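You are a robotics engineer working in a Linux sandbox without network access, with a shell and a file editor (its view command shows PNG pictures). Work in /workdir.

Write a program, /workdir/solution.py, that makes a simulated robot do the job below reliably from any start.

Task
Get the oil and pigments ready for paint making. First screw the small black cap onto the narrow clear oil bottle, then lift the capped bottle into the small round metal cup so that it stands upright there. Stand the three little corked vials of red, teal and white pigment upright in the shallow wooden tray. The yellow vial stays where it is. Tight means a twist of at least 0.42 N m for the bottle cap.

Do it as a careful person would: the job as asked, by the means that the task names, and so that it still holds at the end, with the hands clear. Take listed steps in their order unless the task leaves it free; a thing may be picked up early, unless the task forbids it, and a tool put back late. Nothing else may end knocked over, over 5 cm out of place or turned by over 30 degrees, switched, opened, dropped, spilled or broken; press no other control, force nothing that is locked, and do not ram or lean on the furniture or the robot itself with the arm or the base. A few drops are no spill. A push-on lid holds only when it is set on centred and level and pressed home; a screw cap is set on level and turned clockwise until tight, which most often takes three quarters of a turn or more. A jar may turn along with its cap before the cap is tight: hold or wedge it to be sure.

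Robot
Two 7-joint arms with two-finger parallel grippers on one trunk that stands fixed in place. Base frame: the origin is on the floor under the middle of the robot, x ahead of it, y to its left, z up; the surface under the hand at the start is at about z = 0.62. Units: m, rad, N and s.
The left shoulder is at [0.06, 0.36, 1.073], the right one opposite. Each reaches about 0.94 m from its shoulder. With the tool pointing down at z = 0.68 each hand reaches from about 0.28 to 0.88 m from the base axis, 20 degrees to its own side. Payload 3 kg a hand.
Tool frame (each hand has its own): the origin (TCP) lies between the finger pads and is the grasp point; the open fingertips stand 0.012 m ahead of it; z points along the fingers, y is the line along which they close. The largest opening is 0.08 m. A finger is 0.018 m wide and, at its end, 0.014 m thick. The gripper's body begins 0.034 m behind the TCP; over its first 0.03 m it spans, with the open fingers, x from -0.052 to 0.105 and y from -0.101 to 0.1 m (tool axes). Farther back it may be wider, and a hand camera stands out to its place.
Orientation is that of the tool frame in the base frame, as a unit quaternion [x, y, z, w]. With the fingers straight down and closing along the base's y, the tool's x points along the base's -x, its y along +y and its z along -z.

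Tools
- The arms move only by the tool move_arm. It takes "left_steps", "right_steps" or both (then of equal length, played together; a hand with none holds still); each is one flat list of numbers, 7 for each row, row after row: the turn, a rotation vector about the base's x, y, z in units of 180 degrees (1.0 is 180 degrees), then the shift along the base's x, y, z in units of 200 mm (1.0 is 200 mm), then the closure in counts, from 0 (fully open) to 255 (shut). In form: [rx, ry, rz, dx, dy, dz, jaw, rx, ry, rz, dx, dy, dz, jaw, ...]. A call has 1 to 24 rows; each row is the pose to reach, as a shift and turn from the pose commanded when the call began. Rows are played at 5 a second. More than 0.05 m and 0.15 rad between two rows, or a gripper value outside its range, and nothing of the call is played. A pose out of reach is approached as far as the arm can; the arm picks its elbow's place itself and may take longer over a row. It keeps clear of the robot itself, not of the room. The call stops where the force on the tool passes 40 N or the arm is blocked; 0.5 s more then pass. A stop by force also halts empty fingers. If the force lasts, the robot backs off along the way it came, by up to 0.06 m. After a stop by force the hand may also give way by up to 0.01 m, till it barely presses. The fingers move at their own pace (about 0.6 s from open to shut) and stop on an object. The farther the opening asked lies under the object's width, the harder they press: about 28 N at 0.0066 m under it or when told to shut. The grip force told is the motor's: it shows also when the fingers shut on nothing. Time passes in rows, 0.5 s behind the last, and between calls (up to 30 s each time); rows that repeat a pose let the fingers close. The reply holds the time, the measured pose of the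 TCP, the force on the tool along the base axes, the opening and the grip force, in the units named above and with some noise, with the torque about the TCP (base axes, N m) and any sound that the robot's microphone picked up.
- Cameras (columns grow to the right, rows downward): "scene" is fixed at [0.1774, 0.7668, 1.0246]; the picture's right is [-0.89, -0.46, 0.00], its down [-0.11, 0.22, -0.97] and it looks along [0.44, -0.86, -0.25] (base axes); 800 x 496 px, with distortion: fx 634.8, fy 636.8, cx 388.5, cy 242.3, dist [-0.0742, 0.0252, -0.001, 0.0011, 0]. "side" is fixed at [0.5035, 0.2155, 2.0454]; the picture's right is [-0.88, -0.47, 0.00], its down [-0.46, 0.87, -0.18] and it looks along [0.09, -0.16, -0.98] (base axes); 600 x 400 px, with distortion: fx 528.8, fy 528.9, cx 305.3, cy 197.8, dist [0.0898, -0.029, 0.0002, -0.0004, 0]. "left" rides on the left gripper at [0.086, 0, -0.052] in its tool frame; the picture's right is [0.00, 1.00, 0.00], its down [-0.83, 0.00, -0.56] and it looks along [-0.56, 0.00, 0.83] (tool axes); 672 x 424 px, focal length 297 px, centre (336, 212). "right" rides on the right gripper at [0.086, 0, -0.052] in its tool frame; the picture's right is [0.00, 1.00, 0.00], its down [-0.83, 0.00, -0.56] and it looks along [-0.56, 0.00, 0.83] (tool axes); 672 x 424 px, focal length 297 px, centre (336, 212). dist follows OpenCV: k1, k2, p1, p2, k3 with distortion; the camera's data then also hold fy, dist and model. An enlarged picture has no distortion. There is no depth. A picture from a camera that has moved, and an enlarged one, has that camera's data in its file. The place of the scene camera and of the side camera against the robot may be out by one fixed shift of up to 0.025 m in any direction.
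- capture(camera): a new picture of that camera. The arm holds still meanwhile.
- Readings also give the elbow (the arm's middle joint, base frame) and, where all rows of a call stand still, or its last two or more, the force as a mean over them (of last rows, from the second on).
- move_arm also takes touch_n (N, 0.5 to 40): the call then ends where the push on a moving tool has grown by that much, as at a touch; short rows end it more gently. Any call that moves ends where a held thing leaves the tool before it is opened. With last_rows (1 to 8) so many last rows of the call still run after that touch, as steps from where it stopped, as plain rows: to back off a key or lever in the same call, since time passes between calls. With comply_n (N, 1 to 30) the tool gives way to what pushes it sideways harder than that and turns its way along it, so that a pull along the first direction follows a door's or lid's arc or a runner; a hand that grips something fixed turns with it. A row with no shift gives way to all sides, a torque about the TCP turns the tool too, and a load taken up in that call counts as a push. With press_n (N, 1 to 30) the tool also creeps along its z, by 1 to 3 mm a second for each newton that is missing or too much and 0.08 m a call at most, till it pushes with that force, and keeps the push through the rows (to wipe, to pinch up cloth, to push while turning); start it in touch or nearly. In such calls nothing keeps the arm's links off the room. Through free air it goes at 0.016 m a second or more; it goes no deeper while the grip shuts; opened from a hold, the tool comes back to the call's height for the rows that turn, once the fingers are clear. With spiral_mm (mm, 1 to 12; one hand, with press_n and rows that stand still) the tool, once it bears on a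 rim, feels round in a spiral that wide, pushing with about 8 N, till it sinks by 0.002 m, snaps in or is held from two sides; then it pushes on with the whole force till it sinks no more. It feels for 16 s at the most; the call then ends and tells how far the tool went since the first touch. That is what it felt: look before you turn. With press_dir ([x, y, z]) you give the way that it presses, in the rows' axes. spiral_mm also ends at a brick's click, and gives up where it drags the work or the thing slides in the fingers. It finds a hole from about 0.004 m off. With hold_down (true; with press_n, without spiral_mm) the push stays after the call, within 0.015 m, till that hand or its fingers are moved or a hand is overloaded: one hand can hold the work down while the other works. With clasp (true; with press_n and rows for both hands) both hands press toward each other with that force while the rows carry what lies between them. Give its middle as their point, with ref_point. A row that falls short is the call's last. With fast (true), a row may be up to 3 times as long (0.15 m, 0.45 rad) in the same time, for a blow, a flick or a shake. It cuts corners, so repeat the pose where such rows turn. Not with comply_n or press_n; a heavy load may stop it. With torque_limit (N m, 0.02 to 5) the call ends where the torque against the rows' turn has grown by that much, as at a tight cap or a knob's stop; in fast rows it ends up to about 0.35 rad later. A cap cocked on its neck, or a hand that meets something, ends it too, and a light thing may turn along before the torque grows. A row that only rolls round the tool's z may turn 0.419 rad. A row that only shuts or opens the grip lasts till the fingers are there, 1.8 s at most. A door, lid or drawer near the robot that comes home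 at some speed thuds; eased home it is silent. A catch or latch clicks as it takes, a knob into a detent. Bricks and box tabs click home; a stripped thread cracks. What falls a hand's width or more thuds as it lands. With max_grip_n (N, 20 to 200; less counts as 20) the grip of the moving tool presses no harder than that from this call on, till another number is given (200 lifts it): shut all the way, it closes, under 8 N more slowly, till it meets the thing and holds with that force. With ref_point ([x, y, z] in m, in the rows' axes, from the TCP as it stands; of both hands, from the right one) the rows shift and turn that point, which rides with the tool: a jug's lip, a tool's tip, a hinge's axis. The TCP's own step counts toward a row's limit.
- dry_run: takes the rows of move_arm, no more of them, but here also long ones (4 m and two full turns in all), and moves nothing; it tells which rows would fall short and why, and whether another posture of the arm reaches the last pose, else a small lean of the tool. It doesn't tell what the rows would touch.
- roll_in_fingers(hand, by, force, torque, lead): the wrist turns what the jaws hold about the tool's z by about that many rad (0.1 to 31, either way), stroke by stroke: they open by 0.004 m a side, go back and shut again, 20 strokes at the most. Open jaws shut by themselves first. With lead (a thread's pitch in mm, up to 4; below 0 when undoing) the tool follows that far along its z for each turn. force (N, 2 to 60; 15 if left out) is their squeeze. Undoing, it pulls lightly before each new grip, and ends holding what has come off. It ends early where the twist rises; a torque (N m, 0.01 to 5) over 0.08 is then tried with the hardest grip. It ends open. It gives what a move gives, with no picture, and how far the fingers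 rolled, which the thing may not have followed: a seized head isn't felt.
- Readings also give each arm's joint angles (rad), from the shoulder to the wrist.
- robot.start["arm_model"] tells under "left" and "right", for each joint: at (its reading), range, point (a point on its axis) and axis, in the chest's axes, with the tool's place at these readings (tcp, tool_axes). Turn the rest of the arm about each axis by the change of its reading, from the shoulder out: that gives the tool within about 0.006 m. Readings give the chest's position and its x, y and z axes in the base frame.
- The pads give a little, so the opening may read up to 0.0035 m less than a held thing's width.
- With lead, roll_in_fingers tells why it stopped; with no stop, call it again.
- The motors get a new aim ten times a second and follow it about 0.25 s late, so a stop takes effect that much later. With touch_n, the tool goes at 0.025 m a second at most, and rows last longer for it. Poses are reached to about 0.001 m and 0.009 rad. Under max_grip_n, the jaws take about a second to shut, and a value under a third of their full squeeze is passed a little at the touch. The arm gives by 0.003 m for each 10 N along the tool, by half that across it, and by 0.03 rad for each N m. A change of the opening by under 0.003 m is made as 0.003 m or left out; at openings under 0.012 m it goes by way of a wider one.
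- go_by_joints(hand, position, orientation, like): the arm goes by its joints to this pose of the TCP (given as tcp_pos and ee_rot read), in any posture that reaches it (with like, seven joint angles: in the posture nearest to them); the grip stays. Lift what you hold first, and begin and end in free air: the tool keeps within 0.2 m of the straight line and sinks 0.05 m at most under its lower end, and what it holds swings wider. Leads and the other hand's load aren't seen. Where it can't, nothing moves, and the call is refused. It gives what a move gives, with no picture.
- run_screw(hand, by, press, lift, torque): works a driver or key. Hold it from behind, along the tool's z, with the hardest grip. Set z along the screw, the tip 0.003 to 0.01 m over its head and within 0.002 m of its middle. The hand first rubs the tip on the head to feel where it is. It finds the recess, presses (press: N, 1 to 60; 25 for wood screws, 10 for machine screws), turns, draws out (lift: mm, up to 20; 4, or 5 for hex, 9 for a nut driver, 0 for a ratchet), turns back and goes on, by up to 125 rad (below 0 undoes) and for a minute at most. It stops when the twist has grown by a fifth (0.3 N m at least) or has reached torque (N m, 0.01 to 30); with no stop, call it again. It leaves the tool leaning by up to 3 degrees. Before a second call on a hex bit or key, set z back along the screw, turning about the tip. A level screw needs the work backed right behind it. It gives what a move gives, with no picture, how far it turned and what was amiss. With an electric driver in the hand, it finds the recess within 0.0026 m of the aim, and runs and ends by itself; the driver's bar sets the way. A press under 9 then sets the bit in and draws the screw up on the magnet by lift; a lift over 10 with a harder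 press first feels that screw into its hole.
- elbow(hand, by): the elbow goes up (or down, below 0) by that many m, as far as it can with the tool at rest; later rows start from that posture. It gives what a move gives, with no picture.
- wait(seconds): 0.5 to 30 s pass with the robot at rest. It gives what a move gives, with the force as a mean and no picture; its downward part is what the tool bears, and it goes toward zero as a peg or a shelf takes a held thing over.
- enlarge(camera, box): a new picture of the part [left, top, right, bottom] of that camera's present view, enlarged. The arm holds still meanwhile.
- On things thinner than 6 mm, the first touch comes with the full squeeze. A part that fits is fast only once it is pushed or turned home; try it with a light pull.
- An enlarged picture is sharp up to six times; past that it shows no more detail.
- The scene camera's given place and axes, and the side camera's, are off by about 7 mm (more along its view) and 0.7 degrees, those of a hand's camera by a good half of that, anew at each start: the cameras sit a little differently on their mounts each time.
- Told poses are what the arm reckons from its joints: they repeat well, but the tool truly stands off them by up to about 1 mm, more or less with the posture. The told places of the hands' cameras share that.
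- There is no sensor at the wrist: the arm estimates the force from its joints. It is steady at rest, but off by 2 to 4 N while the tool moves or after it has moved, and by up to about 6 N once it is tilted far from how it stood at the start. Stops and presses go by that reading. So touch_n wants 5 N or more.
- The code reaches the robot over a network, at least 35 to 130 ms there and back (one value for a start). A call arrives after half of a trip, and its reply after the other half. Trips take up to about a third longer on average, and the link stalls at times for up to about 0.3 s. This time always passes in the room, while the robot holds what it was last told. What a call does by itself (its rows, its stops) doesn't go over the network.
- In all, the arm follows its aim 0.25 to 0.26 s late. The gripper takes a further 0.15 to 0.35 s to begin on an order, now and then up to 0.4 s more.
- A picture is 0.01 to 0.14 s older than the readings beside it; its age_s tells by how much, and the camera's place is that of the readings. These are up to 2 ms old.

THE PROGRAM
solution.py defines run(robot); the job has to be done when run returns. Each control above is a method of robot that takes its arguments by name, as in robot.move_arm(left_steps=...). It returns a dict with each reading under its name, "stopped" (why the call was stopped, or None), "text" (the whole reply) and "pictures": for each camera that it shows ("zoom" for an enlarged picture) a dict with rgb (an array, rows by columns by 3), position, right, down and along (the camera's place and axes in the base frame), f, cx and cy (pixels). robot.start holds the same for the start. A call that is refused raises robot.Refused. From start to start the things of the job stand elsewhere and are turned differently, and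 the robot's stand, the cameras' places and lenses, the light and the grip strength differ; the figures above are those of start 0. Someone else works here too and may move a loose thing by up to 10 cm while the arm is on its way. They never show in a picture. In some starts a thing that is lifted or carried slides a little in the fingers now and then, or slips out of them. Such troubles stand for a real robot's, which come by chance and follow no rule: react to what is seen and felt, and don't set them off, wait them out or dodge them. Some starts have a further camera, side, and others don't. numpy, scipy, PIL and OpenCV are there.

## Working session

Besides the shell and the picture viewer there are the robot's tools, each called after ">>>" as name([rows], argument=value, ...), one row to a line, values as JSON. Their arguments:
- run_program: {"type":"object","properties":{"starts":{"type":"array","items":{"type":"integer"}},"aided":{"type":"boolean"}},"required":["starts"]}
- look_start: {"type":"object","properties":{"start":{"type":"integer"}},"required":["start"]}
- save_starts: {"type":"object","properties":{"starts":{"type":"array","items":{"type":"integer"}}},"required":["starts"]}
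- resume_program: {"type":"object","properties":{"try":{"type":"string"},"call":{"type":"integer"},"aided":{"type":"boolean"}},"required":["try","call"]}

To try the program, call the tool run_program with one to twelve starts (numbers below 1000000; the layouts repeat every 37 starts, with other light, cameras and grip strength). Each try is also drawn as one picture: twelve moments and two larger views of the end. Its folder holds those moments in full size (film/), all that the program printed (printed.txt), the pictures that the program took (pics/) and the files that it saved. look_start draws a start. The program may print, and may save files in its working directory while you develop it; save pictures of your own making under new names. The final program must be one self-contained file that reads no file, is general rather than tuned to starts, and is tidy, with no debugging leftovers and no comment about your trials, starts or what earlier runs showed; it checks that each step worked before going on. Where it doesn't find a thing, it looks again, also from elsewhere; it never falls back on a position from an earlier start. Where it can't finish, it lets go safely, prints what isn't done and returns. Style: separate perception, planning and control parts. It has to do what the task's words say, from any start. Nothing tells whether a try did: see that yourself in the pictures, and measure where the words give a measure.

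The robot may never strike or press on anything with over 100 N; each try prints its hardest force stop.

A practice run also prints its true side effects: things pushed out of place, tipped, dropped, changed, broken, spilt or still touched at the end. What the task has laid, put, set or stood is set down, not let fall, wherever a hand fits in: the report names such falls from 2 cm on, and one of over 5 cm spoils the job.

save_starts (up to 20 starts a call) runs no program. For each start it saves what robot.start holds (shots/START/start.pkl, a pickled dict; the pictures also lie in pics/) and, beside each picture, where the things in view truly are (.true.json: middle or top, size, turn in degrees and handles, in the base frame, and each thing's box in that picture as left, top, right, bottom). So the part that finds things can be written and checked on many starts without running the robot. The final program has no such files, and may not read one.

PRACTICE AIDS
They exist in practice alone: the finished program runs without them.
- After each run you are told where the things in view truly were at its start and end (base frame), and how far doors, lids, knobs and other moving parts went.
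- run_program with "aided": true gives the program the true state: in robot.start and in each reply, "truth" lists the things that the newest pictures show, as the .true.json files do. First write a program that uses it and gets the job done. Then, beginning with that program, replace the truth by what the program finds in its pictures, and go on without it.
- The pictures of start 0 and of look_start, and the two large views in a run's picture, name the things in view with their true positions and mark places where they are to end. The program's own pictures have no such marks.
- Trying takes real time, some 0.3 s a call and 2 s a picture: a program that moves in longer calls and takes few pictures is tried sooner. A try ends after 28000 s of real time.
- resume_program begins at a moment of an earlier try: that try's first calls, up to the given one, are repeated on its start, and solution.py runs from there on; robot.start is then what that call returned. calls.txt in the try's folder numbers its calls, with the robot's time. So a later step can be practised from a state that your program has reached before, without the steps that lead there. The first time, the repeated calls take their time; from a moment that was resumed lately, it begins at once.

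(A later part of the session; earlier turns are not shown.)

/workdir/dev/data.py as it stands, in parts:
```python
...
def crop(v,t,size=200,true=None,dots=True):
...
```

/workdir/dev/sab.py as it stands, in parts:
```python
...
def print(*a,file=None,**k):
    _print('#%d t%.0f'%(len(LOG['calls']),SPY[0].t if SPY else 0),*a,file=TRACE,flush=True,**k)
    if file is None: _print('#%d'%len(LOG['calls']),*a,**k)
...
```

>>> run_program(starts=[149,150,151,152,153,154,155,156,157,158,159,160])

```text
start 149: the program ran to its end; ended at 324 s after 186 calls; force stops 0; side effects: none; picture: runs/034_start149/film.png
truly, at the start (base frame, m): linseed oil bottle middle [0.499, 0.283, 0.704], turned -112.0 degrees; medium cup middle [0.451, 0.134, 0.65], turned -15.0 degrees; pigment vial middle [0.503, -0.064, 0.648], turned 42.0 degrees; vial tray middle [0.86, -0.13, 0.635], turned 162.0 degrees; pigment vial middle [0.423, -0.044, 0.648], turned -85.0 degrees; pigment vial middle [0.36, -0.35, 0.648], turned 39.0 degrees; desk fan vanes middle [0.755, 0.207, 0.885], turned to 0.0 degrees (shut 0.0, open 180.0); pigment vial middle [0.69, -0.35, 0.648], turned 0.0 degrees; blue paint swatch middle [0.393, 0.56, 0.852], turned -90.0 degrees; desk fan speed dial middle [0.729, 0.198, 0.667], turned to 0.0 degrees (shut 0.0, open 120.0); bottle cap middle [0.51, 0.01, 0.628], turned 0.0 degrees; desk fan middle [0.795, 0.222, 0.819], turned -70.0 degrees; light box dimmer dial middle [0.466, 0.62, 0.895], turned to 0.0 degrees (shut 0.0, open 120.0); radio middle [0.872, -0.4, 0.716], turned -90.0 degrees; desk fan plug middle [0.978, 0.0, 0.8], turned -90.0 degrees; radio volume knob middle [0.821, -0.452, 0.676], turned to 0.0 degrees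 (shut 0.0, open 270.0)
truly, at the end (base frame, m): linseed oil bottle middle [0.451, 0.133, 0.712], turned -111.0 degrees; medium cup middle [0.451, 0.134, 0.65], turned -15.0 degrees; pigment vial middle [0.862, -0.129, 0.653], turned 162.0 degrees; vial tray middle [0.86, -0.13, 0.635], turned 162.0 degrees; pigment vial middle [0.829, -0.104, 0.653], turned 21.0 degrees; pigment vial middle [0.826, -0.147, 0.653], turned -50.0 degrees; blue paint swatch middle [0.393, 0.56, 0.852], turned -90.0 degrees; light box dimmer dial middle [0.466, 0.62, 0.895], turned to 0.0 degrees (shut 0.0, open 120.0); bottle cap middle [0.451, 0.133, 0.792], turned 82.0 degrees; desk fan vanes middle [0.755, 0.207, 0.885], turned to 0.0 degrees (shut 0.0, open 180.0)
truly, parts that move: desk fan vanes turns from 0 (shut) to 180 (open) degrees: 0 at the start, 0 to 0 on the way, 0 at the end; desk fan speed dial turns from 0 (shut) to 120 (open) degrees: 0 at the start, 0 to 0 on the way, 0 at the end; light box dimmer dial turns from 0 (shut) to 120 (open) degrees: 0 at the start, 0 to 0 on the way, 0 at the end; radio volume knob turns from 0 (shut) to 270 (open) degrees: 0 at the start, 0 to 0 on the way, 0 at the end; top plan chest drawer slides from 0 (shut) to 613 (open) mm: 0 at the start, 0 to 0 on the way, 0 at the end; second plan chest drawer slides from 0 (shut) to 613 (open) mm: 0 at the start, 0 to 0 on the way, 0 at the end; third plan chest drawer slides from 0 (shut) to 613 (open) mm: 0 at the start, 0 to 0 on the way, 0 at the end; radio tuning knob turns from 0 (shut) to 270 (open) degrees: 0 at the start, 0 to 0 on the way, 0 at the end

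start 150: the program ran to its end; ended at 300 s after 182 calls; force stops 0; side effects: none; picture: runs/034_start150/film.png
truly, at the start (base frame, m): linseed oil bottle middle [0.417, 0.33, 0.704], turned 168.0 degrees; medium cup middle [0.856, 0.025, 0.65], turned 154.0 degrees; pigment vial middle [0.391, -0.149, 0.648], turned -145.0 degrees; vial tray middle [0.702, -0.057, 0.635], turned -91.0 degrees; pigment vial middle [0.476, -0.163, 0.648], turned -118.0 degrees; pigment vial middle [0.55, -0.318, 0.648], turned 64.0 degrees; bottle cap middle [0.56, 0.16, 0.628], turned 0.0 degrees; desk fan vanes middle [0.805, 0.357, 0.885], turned to 0.0 degrees (shut 0.0, open 180.0); pigment vial middle [0.74, -0.2, 0.648], turned 0.0 degrees; desk fan speed dial middle [0.779, 0.348, 0.667], turned to 0.0 degrees (shut 0.0, open 120.0); desk fan middle [0.845, 0.372, 0.819], turned -70.0 degrees; top plan chest drawer middle [0.599, 0.07, 0.532], slid to 0.0 (shut 0.0, open 0.613); radio volume knob middle [0.871, -0.302, 0.676], turned to 0.0 degrees (shut 0.0, open 270.0); radio tuning knob middle [0.871, -0.349, 0.676], turned to 0.0 degrees (shut 0.0, open 270.0)
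truly, at the end (base frame, m): linseed oil bottle middle [0.856, 0.026, 0.712], turned -102.0 degrees; medium cup middle [0.856, 0.025, 0.65], turned 154.0 degrees; pigment vial middle [0.702, -0.015, 0.653], turned -145.0 degrees; vial tray middle [0.702, -0.057, 0.635], turned -91.0 degrees; pigment vial middle [0.672, -0.071, 0.653], turned -117.0 degrees; pigment vial middle [0.729, -0.073, 0.653], turned 65.0 degrees; desk fan vanes middle [0.805, 0.357, 0.885], turned to 0.0 degrees (shut 0.0, open 180.0)
truly, parts that move: desk fan vanes turns from 0 (shut) to 180 (open) degrees: 0 at the start, 0 to 0 on the way, 0 at the end; desk fan speed dial turns from 0 (shut) to 120 (open) degrees: 0 at the start, 0 to 0 on the way, 0 at the end; top plan chest drawer slides from 0 (shut) to 613 (open) mm: 0 at the start, 0 to 0 on the way, 0 at the end; radio volume knob turns from 0 (shut) to 270 (open) degrees: 0 at the start, 0 to 0 on the way, 0 at the end; radio tuning knob turns from 0 (shut) to 270 (open) degrees: 0 at the start, 0 to 0 on the way, 0 at the end; second plan chest drawer slides from 0 (shut) to 613 (open) mm: 0 at the start, 0 to 0 on the way, 0 at the end; third plan chest drawer slides from 0 (shut) to 613 (open) mm: 0 at the start, 0 to 0 on the way, 0 at the end; fourth plan chest drawer slides from 0 (shut) to 613 (open) mm: 0 at the start, 0 to 0 on the way, 0 at the end

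start 151: the program ran to its end; ended at 355 s after 215 calls; force stops 0; side effects: none; picture: runs/034_start151/film.png
truly, at the start (base frame, m): linseed oil bottle middle [0.381, 0.236, 0.704], turned 20.0 degrees; medium cup middle [0.855, -0.015, 0.65], turned -115.0 degrees; pigment vial middle [0.468, -0.297, 0.648], turned 98.0 degrees; vial tray middle [0.594, -0.124, 0.635], turned 26.0 degrees; pigment vial middle [0.406, -0.223, 0.648], turned 150.0 degrees; pigment vial middle [0.773, -0.379, 0.648], turned -97.0 degrees; desk fan vanes middle [0.805, 0.257, 0.885], turned to 0.0 degrees (shut 0.0, open 180.0); bottle cap middle [0.56, 0.06, 0.628], turned 0.0 degrees; pigment vial middle [0.74, -0.3, 0.648], turned 0.0 degrees; desk fan speed dial middle [0.779, 0.248, 0.667], turned to 0.0 degrees (shut 0.0, open 120.0); desk fan middle [0.845, 0.272, 0.819], turned -70.0 degrees; radio volume knob middle [0.871, -0.402, 0.676], turned to 0.0 degrees (shut 0.0, open 270.0); radio tuning knob middle [0.871, -0.449, 0.676], turned to 0.0 degrees (shut 0.0, open 270.0); radio middle [0.922, -0.35, 0.716], turned -90.0 degrees; blue paint swatch middle [0.443, 0.61, 0.852], turned -90.0 degrees
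truly, at the end (base frame, m): linseed oil bottle middle [0.854, -0.015, 0.712], turned -25.0 degrees; medium cup middle [0.855, -0.015, 0.65], turned -115.0 degrees; pigment vial middle [0.593, -0.155, 0.653], turned 98.0 degrees; vial tray middle [0.594, -0.124, 0.635], turned 26.0 degrees; pigment vial middle [0.574, -0.118, 0.653], turned 150.0 degrees; pigment vial middle [0.62, -0.112, 0.653], turned -51.0 degrees; blue paint swatch middle [0.443, 0.61, 0.852], turned -90.0 degrees; desk fan vanes middle [0.805, 0.257, 0.885], turned to 0.0 degrees (shut 0.0, open 180.0)
truly, parts that move: desk fan vanes turns from 0 (shut) to 180 (open) degrees: 0 at the start, 0 to 0 on the way, 0 at the end; desk fan speed dial turns from 0 (shut) to 120 (open) degrees: 0 at the start, 0 to 0 on the way, 0 at the end; radio volume knob turns from 0 (shut) to 270 (open) degrees: 0 at the start, 0 to 0 on the way, 0 at the end; radio tuning knob turns from 0 (shut) to 270 (open) degrees: 0 at the start, 0 to 0 on the way, 0 at the end; top plan chest drawer slides from 0 (shut) to 613 (open) mm: 0 at the start, 0 to 0 on the way, 0 at the end; second plan chest drawer slides from 0 (shut) to 613 (open) mm: 0 at the start, 0 to 0 on the way, 0 at the end; light box dimmer dial turns from 0 (shut) to 120 (open) degrees: 0 at the start, 0 to 0 on the way, 0 at the end; third plan chest drawer slides from 0 (shut) to 613 (open) mm: 0 at the start, 0 to 0 on the way, 0 at the end
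Trouble: the cap slipped out of the fingers

start 152: the program ran to its end; ended at 298 s after 176 calls; force stops 0; side effects: none; picture: runs/034_start152/film.png
truly, at the start (base frame, m): linseed oil bottle middle [0.556, 0.231, 0.704], turned 119.0 degrees; medium cup middle [0.763, -0.035, 0.65], turned 18.0 degrees; pigment vial middle [0.546, 0.071, 0.648], turned -74.0 degrees; vial tray middle [0.561, -0.1, 0.635], turned 0.0 degrees; pigment vial middle [0.707, -0.389, 0.648], turned 114.0 degrees; pigment vial middle [0.894, -0.314, 0.648], turned 107.0 degrees; desk fan vanes middle [0.855, 0.257, 0.885], turned to 0.0 degrees (shut 0.0, open 180.0); blue paint swatch middle [0.493, 0.61, 0.852], turned -90.0 degrees; desk fan speed dial middle [0.829, 0.248, 0.667], turned to 0.0 degrees (shut 0.0, open 120.0); desk fan middle [0.895, 0.272, 0.819], turned -70.0 degrees; bottle cap middle [0.61, 0.06, 0.628], turned 0.0 degrees; light box dimmer dial middle [0.566, 0.67, 0.895], turned to 0.0 degrees (shut 0.0, open 120.0); pigment vial middle [0.79, -0.3, 0.648], turned 0.0 degrees
truly, at the end (base frame, m): linseed oil bottle middle [0.762, -0.035, 0.712], turned 85.0 degrees; medium cup middle [0.763, -0.035, 0.65], turned 18.0 degrees; pigment vial middle [0.545, -0.073, 0.653], turned -90.0 degrees; vial tray middle [0.561, -0.1, 0.635], turned 1.0 degrees; pigment vial middle [0.547, -0.116, 0.653], turned 167.0 degrees; pigment vial middle [0.59, -0.099, 0.653], turned -103.0 degrees; blue paint swatch middle [0.493, 0.61, 0.852], turned -90.0 degrees; light box dimmer dial middle [0.566, 0.67, 0.895], turned to 0.0 degrees (shut 0.0, open 120.0)
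truly, parts that move: desk fan vanes turns from 0 (shut) to 180 (open) degrees: 0 at the start, 0 to 0 on the way, 0 at the end; desk fan speed dial turns from 0 (shut) to 120 (open) degrees: 0 at the start, 0 to 0 on the way, 0 at the end; light box dimmer dial turns from 0 (shut) to 120 (open) degrees: 0 at the start, 0 to 0 on the way, 0 at the end; top plan chest drawer slides from 0 (shut) to 613 (open) mm: 0 at the start, 0 to 0 on the way, 0 at the end; second plan chest drawer slides from 0 (shut) to 613 (open) mm: 0 at the start, 0 to 0 on the way, 0 at the end; third plan chest drawer slides from 0 (shut) to 613 (open) mm: 0 at the start, 0 to 0 on the way, 0 at the end; fourth plan chest drawer slides from 0 (shut) to 613 (open) mm: 0 at the start, 0 to 0 on the way, 0 at the end; radio volume knob turns from 0 (shut) to 270 (open) degrees: 0 at the start, 0 to 0 on the way, 0 at the end

start 153: the program ran to its end; ended at 328 s after 192 calls; force stops 0; side effects: none; picture: runs/034_start153/film.png
truly, at the start (base frame, m): linseed oil bottle middle [0.594, 0.406, 0.704], turned 38.0 degrees; medium cup middle [0.882, 0.132, 0.65], turned 3.0 degrees; pigment vial middle [0.471, 0.001, 0.648], turned -71.0 degrees; vial tray middle [0.783, -0.04, 0.635], turned -87.0 degrees; pigment vial middle [0.632, -0.063, 0.648], turned 135.0 degrees; pigment vial middle [0.565, -0.195, 0.648], turned -56.0 degrees; pigment vial middle [0.84, -0.2, 0.648], turned 0.0 degrees; desk fan vanes middle [0.905, 0.357, 0.885], turned to 0.0 degrees (shut 0.0, open 180.0); blue paint swatch middle [0.543, 0.71, 0.852], turned -90.0 degrees; bottle cap middle [0.66, 0.16, 0.628], turned 0.0 degrees; radio volume knob middle [0.971, -0.302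, 0.676], turned to 0.0 degrees (shut 0.0, open 270.0); radio middle [1.022, -0.25, 0.716], turned -90.0 degrees; radio tuning knob middle [0.971, -0.349, 0.676], turned to 0.0 degrees (shut 0.0, open 270.0)
truly, at the end (base frame, m): linseed oil bottle middle [0.882, 0.133, 0.712], turned -38.0 degrees; medium cup middle [0.882, 0.132, 0.65], turned 3.0 degrees; pigment vial middle [0.785, -0.083, 0.653], turned -88.0 degrees; vial tray middle [0.783, -0.04, 0.635], turned -86.0 degrees; pigment vial middle [0.798, -0.039, 0.653], turned 135.0 degrees; pigment vial middle [0.755, -0.041, 0.653], turned -56.0 degrees; studio light switch middle [0.43, -0.734, 1.1], turned to 7.0 degrees (shut -7.0, open 7.0); wet room light switch middle [0.384, -0.734, 1.1], turned to 7.0 degrees (shut -7.0, open 7.0); track light switch middle [0.476, -0.734, 1.1], turned to -7.0 degrees (shut -7.0, open 7.0)
truly, parts that move: desk fan vanes turns from 0 (shut) to 180 (open) degrees: 0 at the start, 0 to 0 on the way, 0 at the end; radio volume knob turns from 0 (shut) to 270 (open) degrees: 0 at the start, 0 to 0 on the way, 0 at the end; radio tuning knob turns from 0 (shut) to 270 (open) degrees: 0 at the start, 0 to 0 on the way, 0 at the end; studio light switch turns from -7 (shut) to 7 (open) degrees: 7 at the start, 7 to 7 on the way, 7 at the end; wet room light switch turns from -7 (shut) to 7 (open) degrees: 7 at the start, 7 to 7 on the way, 7 at the end; track light switch turns from -7 (shut) to 7 (open) degrees: -7 at the start, -7 to -7 on the way, -7 at the end; top plan chest drawer slides from 0 (shut) to 613 (open) mm: 0 at the start, 0 to 0 on the way, 0 at the end; desk fan speed dial turns from 0 (shut) to 120 (open) degrees: 0 at the start, 0 to 0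 on the way, 0 at the end

start 154: the program ran to its end; ended at 321 s after 201 calls; force stops 0; side effects: none; picture: runs/034_start154/film.png
truly, at the start (base frame, m): linseed oil bottle middle [0.519, 0.197, 0.704], turned -11.0 degrees; medium cup middle [0.892, 0.048, 0.65], turned -94.0 degrees; pigment vial middle [0.515, -0.154, 0.648], turned -75.0 degrees; vial tray middle [0.695, -0.02, 0.635], turned -17.0 degrees; pigment vial middle [0.568, -0.127, 0.648], turned -132.0 degrees; pigment vial middle [0.847, -0.051, 0.648], turned 18.0 degrees; desk fan vanes middle [0.855, 0.307, 0.885], turned to 0.0 degrees (shut 0.0, open 180.0); blue paint swatch middle [0.493, 0.66, 0.852], turned -90.0 degrees; desk fan middle [0.895, 0.322, 0.819], turned -70.0 degrees; pigment vial middle [0.79, -0.25, 0.648], turned 0.0 degrees; desk fan speed dial middle [0.829, 0.298, 0.667], turned to 0.0 degrees (shut 0.0, open 120.0); bottle cap middle [0.61, 0.11, 0.628], turned 0.0 degrees
truly, at the end (base frame, m): linseed oil bottle middle [0.891, 0.049, 0.712], turned -56.0 degrees; medium cup middle [0.892, 0.048, 0.65], turned -93.0 degrees; pigment vial middle [0.667, -0.012, 0.653], turned -59.0 degrees; vial tray middle [0.695, -0.02, 0.635], turned -17.0 degrees; pigment vial middle [0.701, -0.051, 0.653], turned -116.0 degrees; pigment vial middle [0.714, -0.009, 0.653], turned 33.0 degrees; blue paint swatch middle [0.493, 0.66, 0.852], turned -90.0 degrees; track light switch middle [0.426, -0.784, 1.1], turned to -7.0 degrees (shut -7.0, open 7.0); studio light switch middle [0.38, -0.784, 1.1], turned to 7.0 degrees (shut -7.0, open 7.0)
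truly, parts that move: desk fan vanes turns from 0 (shut) to 180 (open) degrees: 0 at the start, 0 to 0 on the way, 0 at the end; desk fan speed dial turns from 0 (shut) to 120 (open) degrees: 0 at the start, 0 to 0 on the way, 0 at the end; track light switch turns from -7 (shut) to 7 (open) degrees: -7 at the start, -7 to -7 on the way, -7 at the end; studio light switch turns from -7 (shut) to 7 (open) degrees: 7 at the start, 7 to 7 on the way, 7 at the end; top plan chest drawer slides from 0 (shut) to 613 (open) mm: 0 at the start, 0 to 0 on the way, 0 at the end; second plan chest drawer slides from 0 (shut) to 613 (open) mm: 0 at the start, 0 to 0 on the way, 0 at the end; third plan chest drawer slides from 0 (shut) to 613 (open) mm: 0 at the start, 0 to 0 on the way, 0 at the end; fourth plan chest drawer slides from 0 (shut) to 613 (open) mm: 0 at the start, 0 to 0 on the way, 0 at the end

start 155: the program ran to its end; ended at 300 s after 178 calls; force stops 0; side effects: none; picture: runs/034_start155/film.png
truly, at the start (base frame, m): linseed oil bottle middle [0.633, 0.343, 0.704], turned -53.0 degrees; medium cup middle [0.79, 0.097, 0.65], turned -84.0 degrees; pigment vial middle [0.61, -0.115, 0.648], turned 51.0 degrees; vial tray middle [0.752, -0.058, 0.635], turned 89.0 degrees; pigment vial middle [0.615, -0.261, 0.648], turned -116.0 degrees; pigment vial middle [0.858, -0.197, 0.648], turned 149.0 degrees; desk fan vanes middle [0.855, 0.307, 0.885], turned to 0.0 degrees (shut 0.0, open 180.0); bottle cap middle [0.61, 0.11, 0.628], turned 0.0 degrees; pigment vial middle [0.79, -0.25, 0.648], turned 0.0 degrees; desk fan speed dial middle [0.829, 0.298, 0.667], turned to 0.0 degrees (shut 0.0, open 120.0)
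truly, at the end (base frame, m): linseed oil bottle middle [0.79, 0.097, 0.712], turned -68.0 degrees; medium cup middle [0.79, 0.097, 0.65], turned -84.0 degrees; pigment vial middle [0.723, -0.043, 0.653], turned 51.0 degrees; vial tray middle [0.752, -0.058, 0.635], turned 89.0 degrees; pigment vial middle [0.752, -0.089, 0.653], turned -100.0 degrees; pigment vial middle [0.766, -0.044, 0.653], turned 168.0 degrees; blue paint swatch middle [0.493, 0.66, 0.852], turned -90.0 degrees; light box dimmer dial middle [0.566, 0.72, 0.895], turned to 0.0 degrees (shut 0.0, open 120.0)
truly, parts that move: desk fan vanes turns from 0 (shut) to 180 (open) degrees: 0 at the start, 0 to 0 on the way, 0 at the end; desk fan speed dial turns from 0 (shut) to 120 (open) degrees: 0 at the start, 0 to 0 on the way, 0 at the end; top plan chest drawer slides from 0 (shut) to 613 (open) mm: 0 at the start, 0 to 0 on the way, 0 at the end; light box dimmer dial turns from 0 (shut) to 120 (open) degrees: 0 at the start, 0 to 0 on the way, 0 at the end; second plan chest drawer slides from 0 (shut) to 613 (open) mm: 0 at the start, 0 to 0 on the way, 0 at the end; third plan chest drawer slides from 0 (shut) to 613 (open) mm: 0 at the start, 0 to 0 on the way, 0 at the end; fourth plan chest drawer slides from 0 (shut) to 613 (open) mm: 0 at the start, 0 to 0 on the way, 0 at the end; radio volume knob turns from 0 (shut) to 270 (open) degrees: 0 at the start, 0 to 0 on the way, 0 at the end

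start 156: the program ran to its end; ended at 365 s after 199 calls; force stops 0; side effects: none; picture: runs/034_start156/film.png
truly, at the start (base frame, m): linseed oil bottle middle [0.578, 0.501, 0.704], turned 62.0 degrees; medium cup middle [0.775, 0.138, 0.65], turned 17.0 degrees; pigment vial middle [0.661, 0.264, 0.648], turned 131.0 degrees; vial tray middle [0.815, -0.006, 0.635], turned -5.0 degrees; pigment vial middle [0.626, -0.012, 0.648], turned -81.0 degrees; pigment vial middle [0.521, -0.312, 0.648], turned -55.0 degrees; blue paint swatch middle [0.493, 0.71, 0.852], turned -90.0 degrees; desk fan vanes middle [0.855, 0.357, 0.885], turned to 0.0 degrees (shut 0.0, open 180.0); bottle cap middle [0.61, 0.16, 0.628], turned 0.0 degrees; pigment vial middle [0.79, -0.2, 0.648], turned 0.0 degrees
truly, at the end (base frame, m): linseed oil bottle middle [0.775, 0.138, 0.712], turned 40.0 degrees; medium cup middle [0.775, 0.138, 0.65], turned 17.0 degrees; pigment vial middle [0.774, 0.013, 0.653], turned 82.0 degrees; vial tray middle [0.815, -0.006, 0.635], turned -6.0 degrees; pigment vial middle [0.814, -0.006, 0.653], turned -66.0 degrees; pigment vial middle [0.784, -0.032, 0.653], turned -54.0 degrees; track light switch middle [0.426, -0.734, 1.1], turned to -7.0 degrees (shut -7.0, open 7.0); studio light switch middle [0.38, -0.734, 1.1], turned to 7.0 degrees (shut -7.0, open 7.0); wet room light switch middle [0.334, -0.734, 1.1], turned to 7.0 degrees (shut -7.0, open 7.0); blue paint swatch middle [0.493, 0.71, 0.852], turned -90.0 degrees
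truly, parts that move: desk fan vanes turns from 0 (shut) to 180 (open) degrees: 0 at the start, 0 to 0 on the way, 0 at the end; track light switch turns from -7 (shut) to 7 (open) degrees: -7 at the start, -7 to -7 on the way, -7 at the end; studio light switch turns from -7 (shut) to 7 (open) degrees: 7 at the start, 7 to 7 on the way, 7 at the end; wet room light switch turns from -7 (shut) to 7 (open) degrees: 7 at the start, 7 to 7 on the way, 7 at the end; top plan chest drawer slides from 0 (shut) to 613 (open) mm: 0 at the start, 0 to 0 on the way, 0 at the end; desk fan speed dial turns from 0 (shut) to 120 (open) degrees: 0 at the start, 0 to 0 on the way, 0 at the end; second plan chest drawer slides from 0 (shut) to 613 (open) mm: 0 at the start, 0 to 0 on the way, 0 at the end; third plan chest drawer slides from 0 (shut) to 613 (open) mm: 0 at the start, 0 to 0 on the way, 0 at the end
Trouble: the bottle slipped out of the fingers

start 157: the program ran to its end; ended at 356 s after 199 calls; force stops 0; side effects: none; picture: runs/034_start157/film.png
truly, at the start (base frame, m): linseed oil bottle middle [0.562, 0.415, 0.704], turned 97.0 degrees; medium cup middle [0.901, 0.13, 0.65], turned 149.0 degrees; pigment vial middle [0.781, -0.024, 0.648], turned 151.0 degrees; vial tray middle [0.612, -0.142, 0.635], turned 82.0 degrees; pigment vial middle [0.434, -0.133, 0.648], turned 176.0 degrees; pigment vial middle [0.853, -0.118, 0.648], turned 72.0 degrees; bottle cap middle [0.61, 0.16, 0.628], turned 0.0 degrees; blue paint swatch middle [0.493, 0.71, 0.852], turned -90.0 degrees; desk fan vanes middle [0.855, 0.357, 0.885], turned to 0.0 degrees (shut 0.0, open 180.0); pigment vial middle [0.79, -0.2, 0.648], turned 0.0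 degrees
truly, at the end (base frame, m): linseed oil bottle middle [0.902, 0.13, 0.712], turned 22.0 degrees; medium cup middle [0.901, 0.13, 0.65], turned 149.0 degrees; pigment vial middle [0.638, -0.161, 0.653], turned 123.0 degrees; vial tray middle [0.612, -0.142, 0.635], turned 82.0 degrees; pigment vial middle [0.595, -0.155, 0.653], turned 161.0 degrees; pigment vial middle [0.617, -0.115, 0.653], turned -62.0 degrees; track light switch middle [0.426, -0.734, 1.1], turned to -7.0 degrees (shut -7.0, open 7.0); studio light switch middle [0.38, -0.734, 1.1], turned to 7.0 degrees (shut -7.0, open 7.0); wet room light switch middle [0.334, -0.734, 1.1], turned to 7.0 degrees (shut -7.0, open 7.0); blue paint swatch middle [0.493, 0.71, 0.852], turned -90.0 degrees
truly, parts that move: desk fan vanes turns from 0 (shut) to 180 (open) degrees: 0 at the start, 0 to 0 on the way, 0 at the end; track light switch turns from -7 (shut) to 7 (open) degrees: -7 at the start, -7 to -7 on the way, -7 at the end; wet room light switch turns from -7 (shut) to 7 (open) degrees: 7 at the start, 7 to 7 on the way, 7 at the end; top plan chest drawer slides from 0 (shut) to 613 (open) mm: 0 at the start, 0 to 0 on the way, 0 at the end; desk fan speed dial turns from 0 (shut) to 120 (open) degrees: 0 at the start, 0 to 0 on the way, 0 at the end; second plan chest drawer slides from 0 (shut) to 613 (open) mm: 0 at the start, 0 to 0 on the way, 0 at the end; third plan chest drawer slides from 0 (shut) to 613 (open) mm: 0 at the start, 0 to 0 on the way, 0 at the end; fourth plan chest drawer slides from 0 (shut) to 613 (open) mm: 0 at the start, 0 to 0 on the way, 0 at the end
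Trouble: the bottle slipped out of the fingers

start 158: the program ran to its end; ended at 290 s after 173 calls; force stops 0; side effects: none; picture: runs/034_start158/film.png
truly, at the start (base frame, m): linseed oil bottle middle [0.554, -0.032, 0.704], turned -37.0 degrees; medium cup middle [0.785, 0.011, 0.65], turned -111.0 degrees; pigment vial middle [0.567, -0.21, 0.648], turned -145.0 degrees; vial tray middle [0.792, -0.136, 0.635], turned 11.0 degrees; pigment vial middle [0.777, -0.354, 0.648], turned 40.0 degrees; pigment vial middle [0.57, -0.481, 0.648], turned 58.0 degrees; bottle cap middle [0.61, 0.06, 0.628], turned 0.0 degrees; desk fan vanes middle [0.855, 0.257, 0.885], turned to 0.0 degrees (shut 0.0, open 180.0); desk fan speed dial middle [0.829, 0.248, 0.667], turned to 0.0 degrees (shut 0.0, open 120.0)
truly, at the end (base frame, m): linseed oil bottle middle [0.783, 0.009, 0.712], turned -39.0 degrees; medium cup middle [0.785, 0.011, 0.65], turned -111.0 degrees; pigment vial middle [0.789, -0.125, 0.653], turned -130.0 degrees; vial tray middle [0.792, -0.136, 0.635], turned 11.0 degrees; pigment vial middle [0.796, -0.163, 0.653], turned 38.0 degrees; pigment vial middle [0.75, -0.145, 0.653], turned 120.0 degrees
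truly, parts that move: desk fan vanes turns from 0 (shut) to 180 (open) degrees: 0 at the start, 0 to 0 on the way, 0 at the end; desk fan speed dial turns from 0 (shut) to 120 (open) degrees: 0 at the start, 0 to 0 on the way, 0 at the end; top plan chest drawer slides from 0 (shut) to 613 (open) mm: 0 at the start, 0 to 0 on the way, 0 at the end; second plan chest drawer slides from 0 (shut) to 613 (open) mm: 0 at the start, 0 to 0 on the way, 0 at the end; third plan chest drawer slides from 0 (shut) to 613 (open) mm: 0 at the start, 0 to 0 on the way, 0 at the end; radio volume knob turns from 0 (shut) to 270 (open) degrees: 0 at the start, 0 to 0 on the way, 0 at the end; radio tuning knob turns from 0 (shut) to 270 (open) degrees: 0 at the start, 0 to 0 on the way, 0 at the end

start 159: the program ran to its end; ended at 332 s after 190 calls; force stops 0; side effects: none; picture: runs/034_start159/film.png
truly, at the start (base frame, m): linseed oil bottle middle [0.5, 0.213, 0.704], turned -34.0 degrees; medium cup middle [0.875, 0.08, 0.65], turned -92.0 degrees; pigment vial middle [0.617, -0.193, 0.648], turned -100.0 degrees; vial tray middle [0.854, -0.096, 0.635], turned 70.0 degrees; pigment vial middle [0.602, -0.252, 0.648], turned -96.0 degrees; pigment vial middle [0.653, -0.38, 0.648], turned -21.0 degrees; desk fan vanes middle [0.905, 0.307, 0.885], turned to 0.0 degrees (shut 0.0, open 180.0); pigment vial middle [0.84, -0.25, 0.648], turned 0.0 degrees; bottle cap middle [0.66, 0.11, 0.628], turned 0.0 degrees; radio volume knob middle [0.971, -0.352, 0.676], turned to 0.0 degrees (shut 0.0, open 270.0)
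truly, at the end (base frame, m): linseed oil bottle middle [0.873, 0.08, 0.712], turned -94.0 degrees; medium cup middle [0.875, 0.08, 0.65], turned -92.0 degrees; pigment vial middle [0.863, -0.114, 0.653], turned -40.0 degrees; vial tray middle [0.854, -0.096, 0.635], turned 70.0 degrees; pigment vial middle [0.829, -0.086, 0.653], turned -66.0 degrees; pigment vial middle [0.825, -0.131, 0.653], turned -5.0 degrees
truly, parts that move: desk fan vanes turns from 0 (shut) to 180 (open) degrees: 0 at the start, 0 to 0 on the way, 0 at the end; radio volume knob turns from 0 (shut) to 270 (open) degrees: 0 at the start, 0 to 0 on the way, 0 at the end; top plan chest drawer slides from 0 (shut) to 613 (open) mm: 0 at the start, 0 to 0 on the way, 0 at the end; desk fan speed dial turns from 0 (shut) to 120 (open) degrees: 0 at the start, 0 to 0 on the way, 0 at the end; second plan chest drawer slides from 0 (shut) to 613 (open) mm: 0 at the start, 0 to 0 on the way, 0 at the end; third plan chest drawer slides from 0 (shut) to 613 (open) mm: 0 at the start, 0 to 0 on the way, 0 at the end; fourth plan chest drawer slides from 0 (shut) to 613 (open) mm: 0 at the start, 0 to 0 on the way, 0 at the end; radio tuning knob turns from 0 (shut) to 270 (open) degrees: 0 at the start, 0 to 0 on the way, 0 at the end

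start 160: the program ran to its end; ended at 329 s after 186 calls; force stops 0; side effects: none; picture: runs/034_start160/film.png
truly, at the start (base frame, m): linseed oil bottle middle [0.5, 0.334, 0.704], turned 28.0 degrees; medium cup middle [0.685, 0.058, 0.65], turned 7.0 degrees; pigment vial middle [0.557, -0.09, 0.648], turned 8.0 degrees; vial tray middle [0.825, -0.153, 0.635], turned -97.0 degrees; pigment vial middle [0.676, -0.351, 0.648], turned -15.0 degrees; pigment vial middle [0.643, -0.253, 0.648], turned -68.0 degrees; desk fan vanes middle [0.855, 0.257, 0.885], turned to 0.0 degrees (shut 0.0, open 180.0); bottle cap middle [0.61, 0.06, 0.628], turned 0.0 degrees; blue paint swatch middle [0.493, 0.61, 0.852], turned -90.0 degrees; desk fan speed dial middle [0.829, 0.248, 0.667], turned to 0.0 degrees (shut 0.0, open 120.0); desk fan middle [0.895, 0.272, 0.819], turned -70.0 degrees; pigment vial middle [0.79, -0.3, 0.648], turned 0.0 degrees
truly, at the end (base frame, m): linseed oil bottle middle [0.684, 0.059, 0.712], turned 10.0 degrees; medium cup middle [0.685, 0.058, 0.65], turned 7.0 degrees; pigment vial middle [0.806, -0.194, 0.653], turned 7.0 degrees; vial tray middle [0.825, -0.153, 0.635], turned -97.0 degrees; pigment vial middle [0.796, -0.15, 0.653], turned 0.0 degrees; pigment vial middle [0.839, -0.153, 0.653], turned -57.0 degrees; blue paint swatch middle [0.493, 0.61, 0.852], turned -90.0 degrees
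truly, parts that move: desk fan vanes turns from 0 (shut) to 180 (open) degrees: 0 at the start, 0 to 0 on the way, 0 at the end; desk fan speed dial turns from 0 (shut) to 120 (open) degrees: 0 at the start, 0 to 0 on the way, 0 at the end; top plan chest drawer slides from 0 (shut) to 613 (open) mm: 0 at the start, 0 to 0 on the way, 0 at the end; second plan chest drawer slides from 0 (shut) to 613 (open) mm: 0 at the start, 0 to 0 on the way, 0 at the end; third plan chest drawer slides from 0 (shut) to 613 (open) mm: 0 at the start, 0 to 0 on the way, 0 at the end; radio volume knob turns from 0 (shut) to 270 (open) degrees: 0 at the start, 0 to 0 on the way, 0 at the end; radio tuning knob turns from 0 (shut) to 270 (open) degrees: 0 at the start, 0 to 0 on the way, 0 at the end; fourth plan chest drawer slides from 0 (shut) to 613 (open) mm: 0 at the start, 0 to 0 on the way, 0 at the end
```

```bash
cd /workdir; for d in runs/034_start*; do echo "$d: $(cat $d/printed.txt | tr '\n' '|')"; done; ls runs/034_start151/film
```

```text
runs/034_start149: 
runs/034_start150: 
runs/034_start151: Trouble: the cap slipped out of the fingers|
runs/034_start152: 
runs/034_start153: 
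runs/034_start154: 
runs/034_start155: 
runs/034_start156: Trouble: the bottle slipped out of the fingers|
runs/034_start157: Trouble: the bottle slipped out of the fingers|
runs/034_start158: 
runs/034_start159: 
runs/034_start160: 
00_0s.png
01_20s.png
02_65s.png
03_86s.png
04_104s.png
05_124s.png
06_157s.png
07_185s.png
08_220s.png
09_261s.png
10_309s.png
11_355s.png
```

View /workdir/runs/034_start151/film.png

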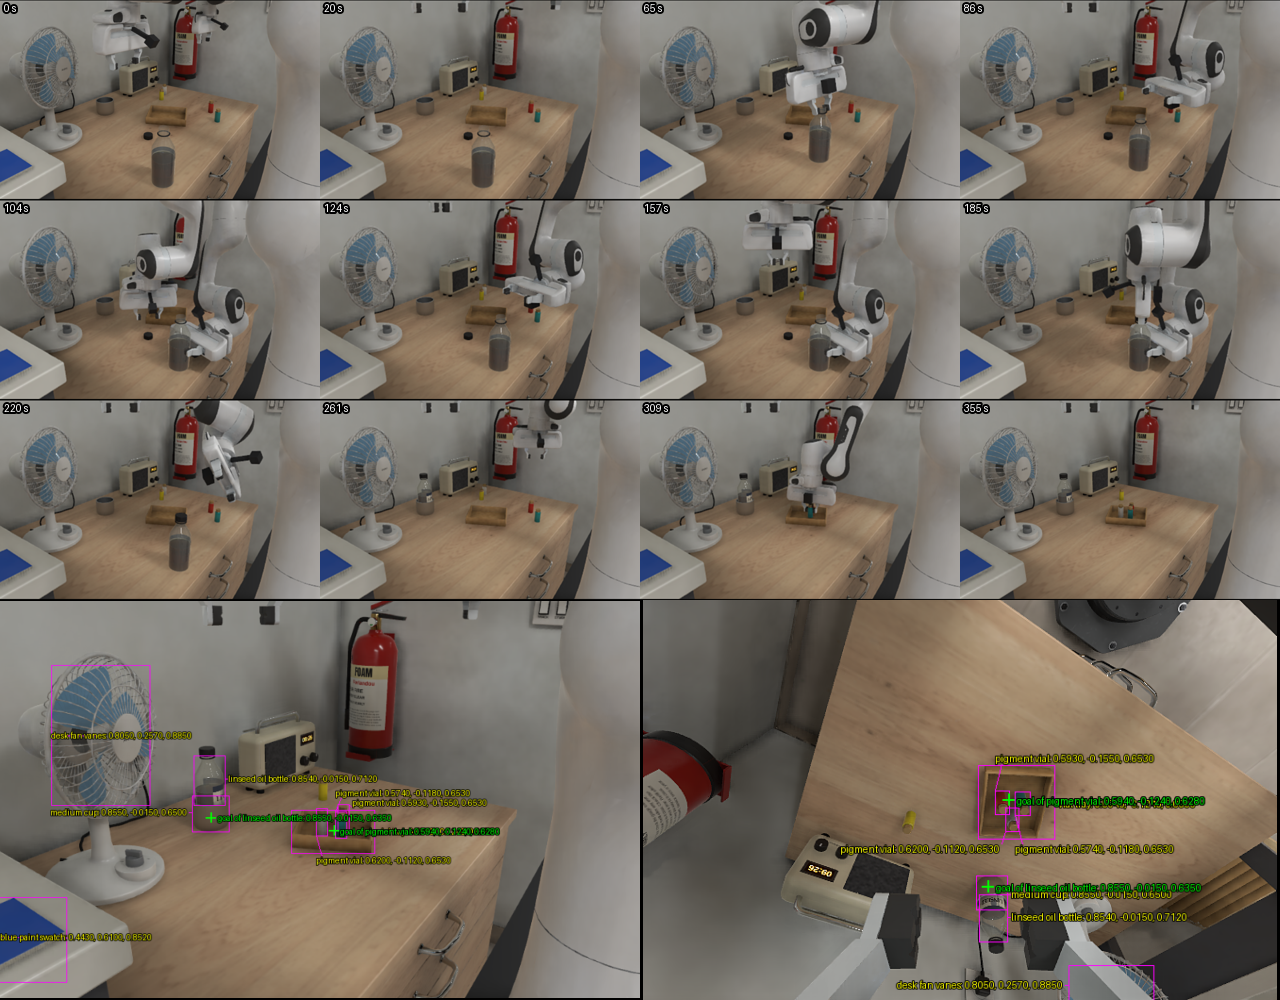

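```bash
cd /workdir && python3 - <<'E'
import glob
from PIL import Image,ImageDraw
ims=[]
for d in sorted(glob.glob('runs/034_start*')):
    f=sorted(glob.glob(d+'/film/11_*'))[0]
    im=Image.open(f).convert('RGB'); print(im.size)
    w,h=im.size
    im=im.crop((int(w*.12),int(h*.22),int(w*.82),int(h*.78))).resize((560,278))
    ImageDraw.Draw(im).text((4,4),d[-3:],fill=(255,255,0))
    ims.append(im)
M=Image.new('RGB',(560*3,278*4))
for i,im in enumerate(ims): M.paste(im,(560*(i%3),278*(i//3)))
M.save('pics/end034.png')
E
```

```text
(640, 400)
(640, 400)
(640, 400)
(640, 400)
(640, 400)
(640, 400)
(640, 400)
(640, 400)
(640, 400)
(640, 400)
(640, 400)
(640, 400)
```

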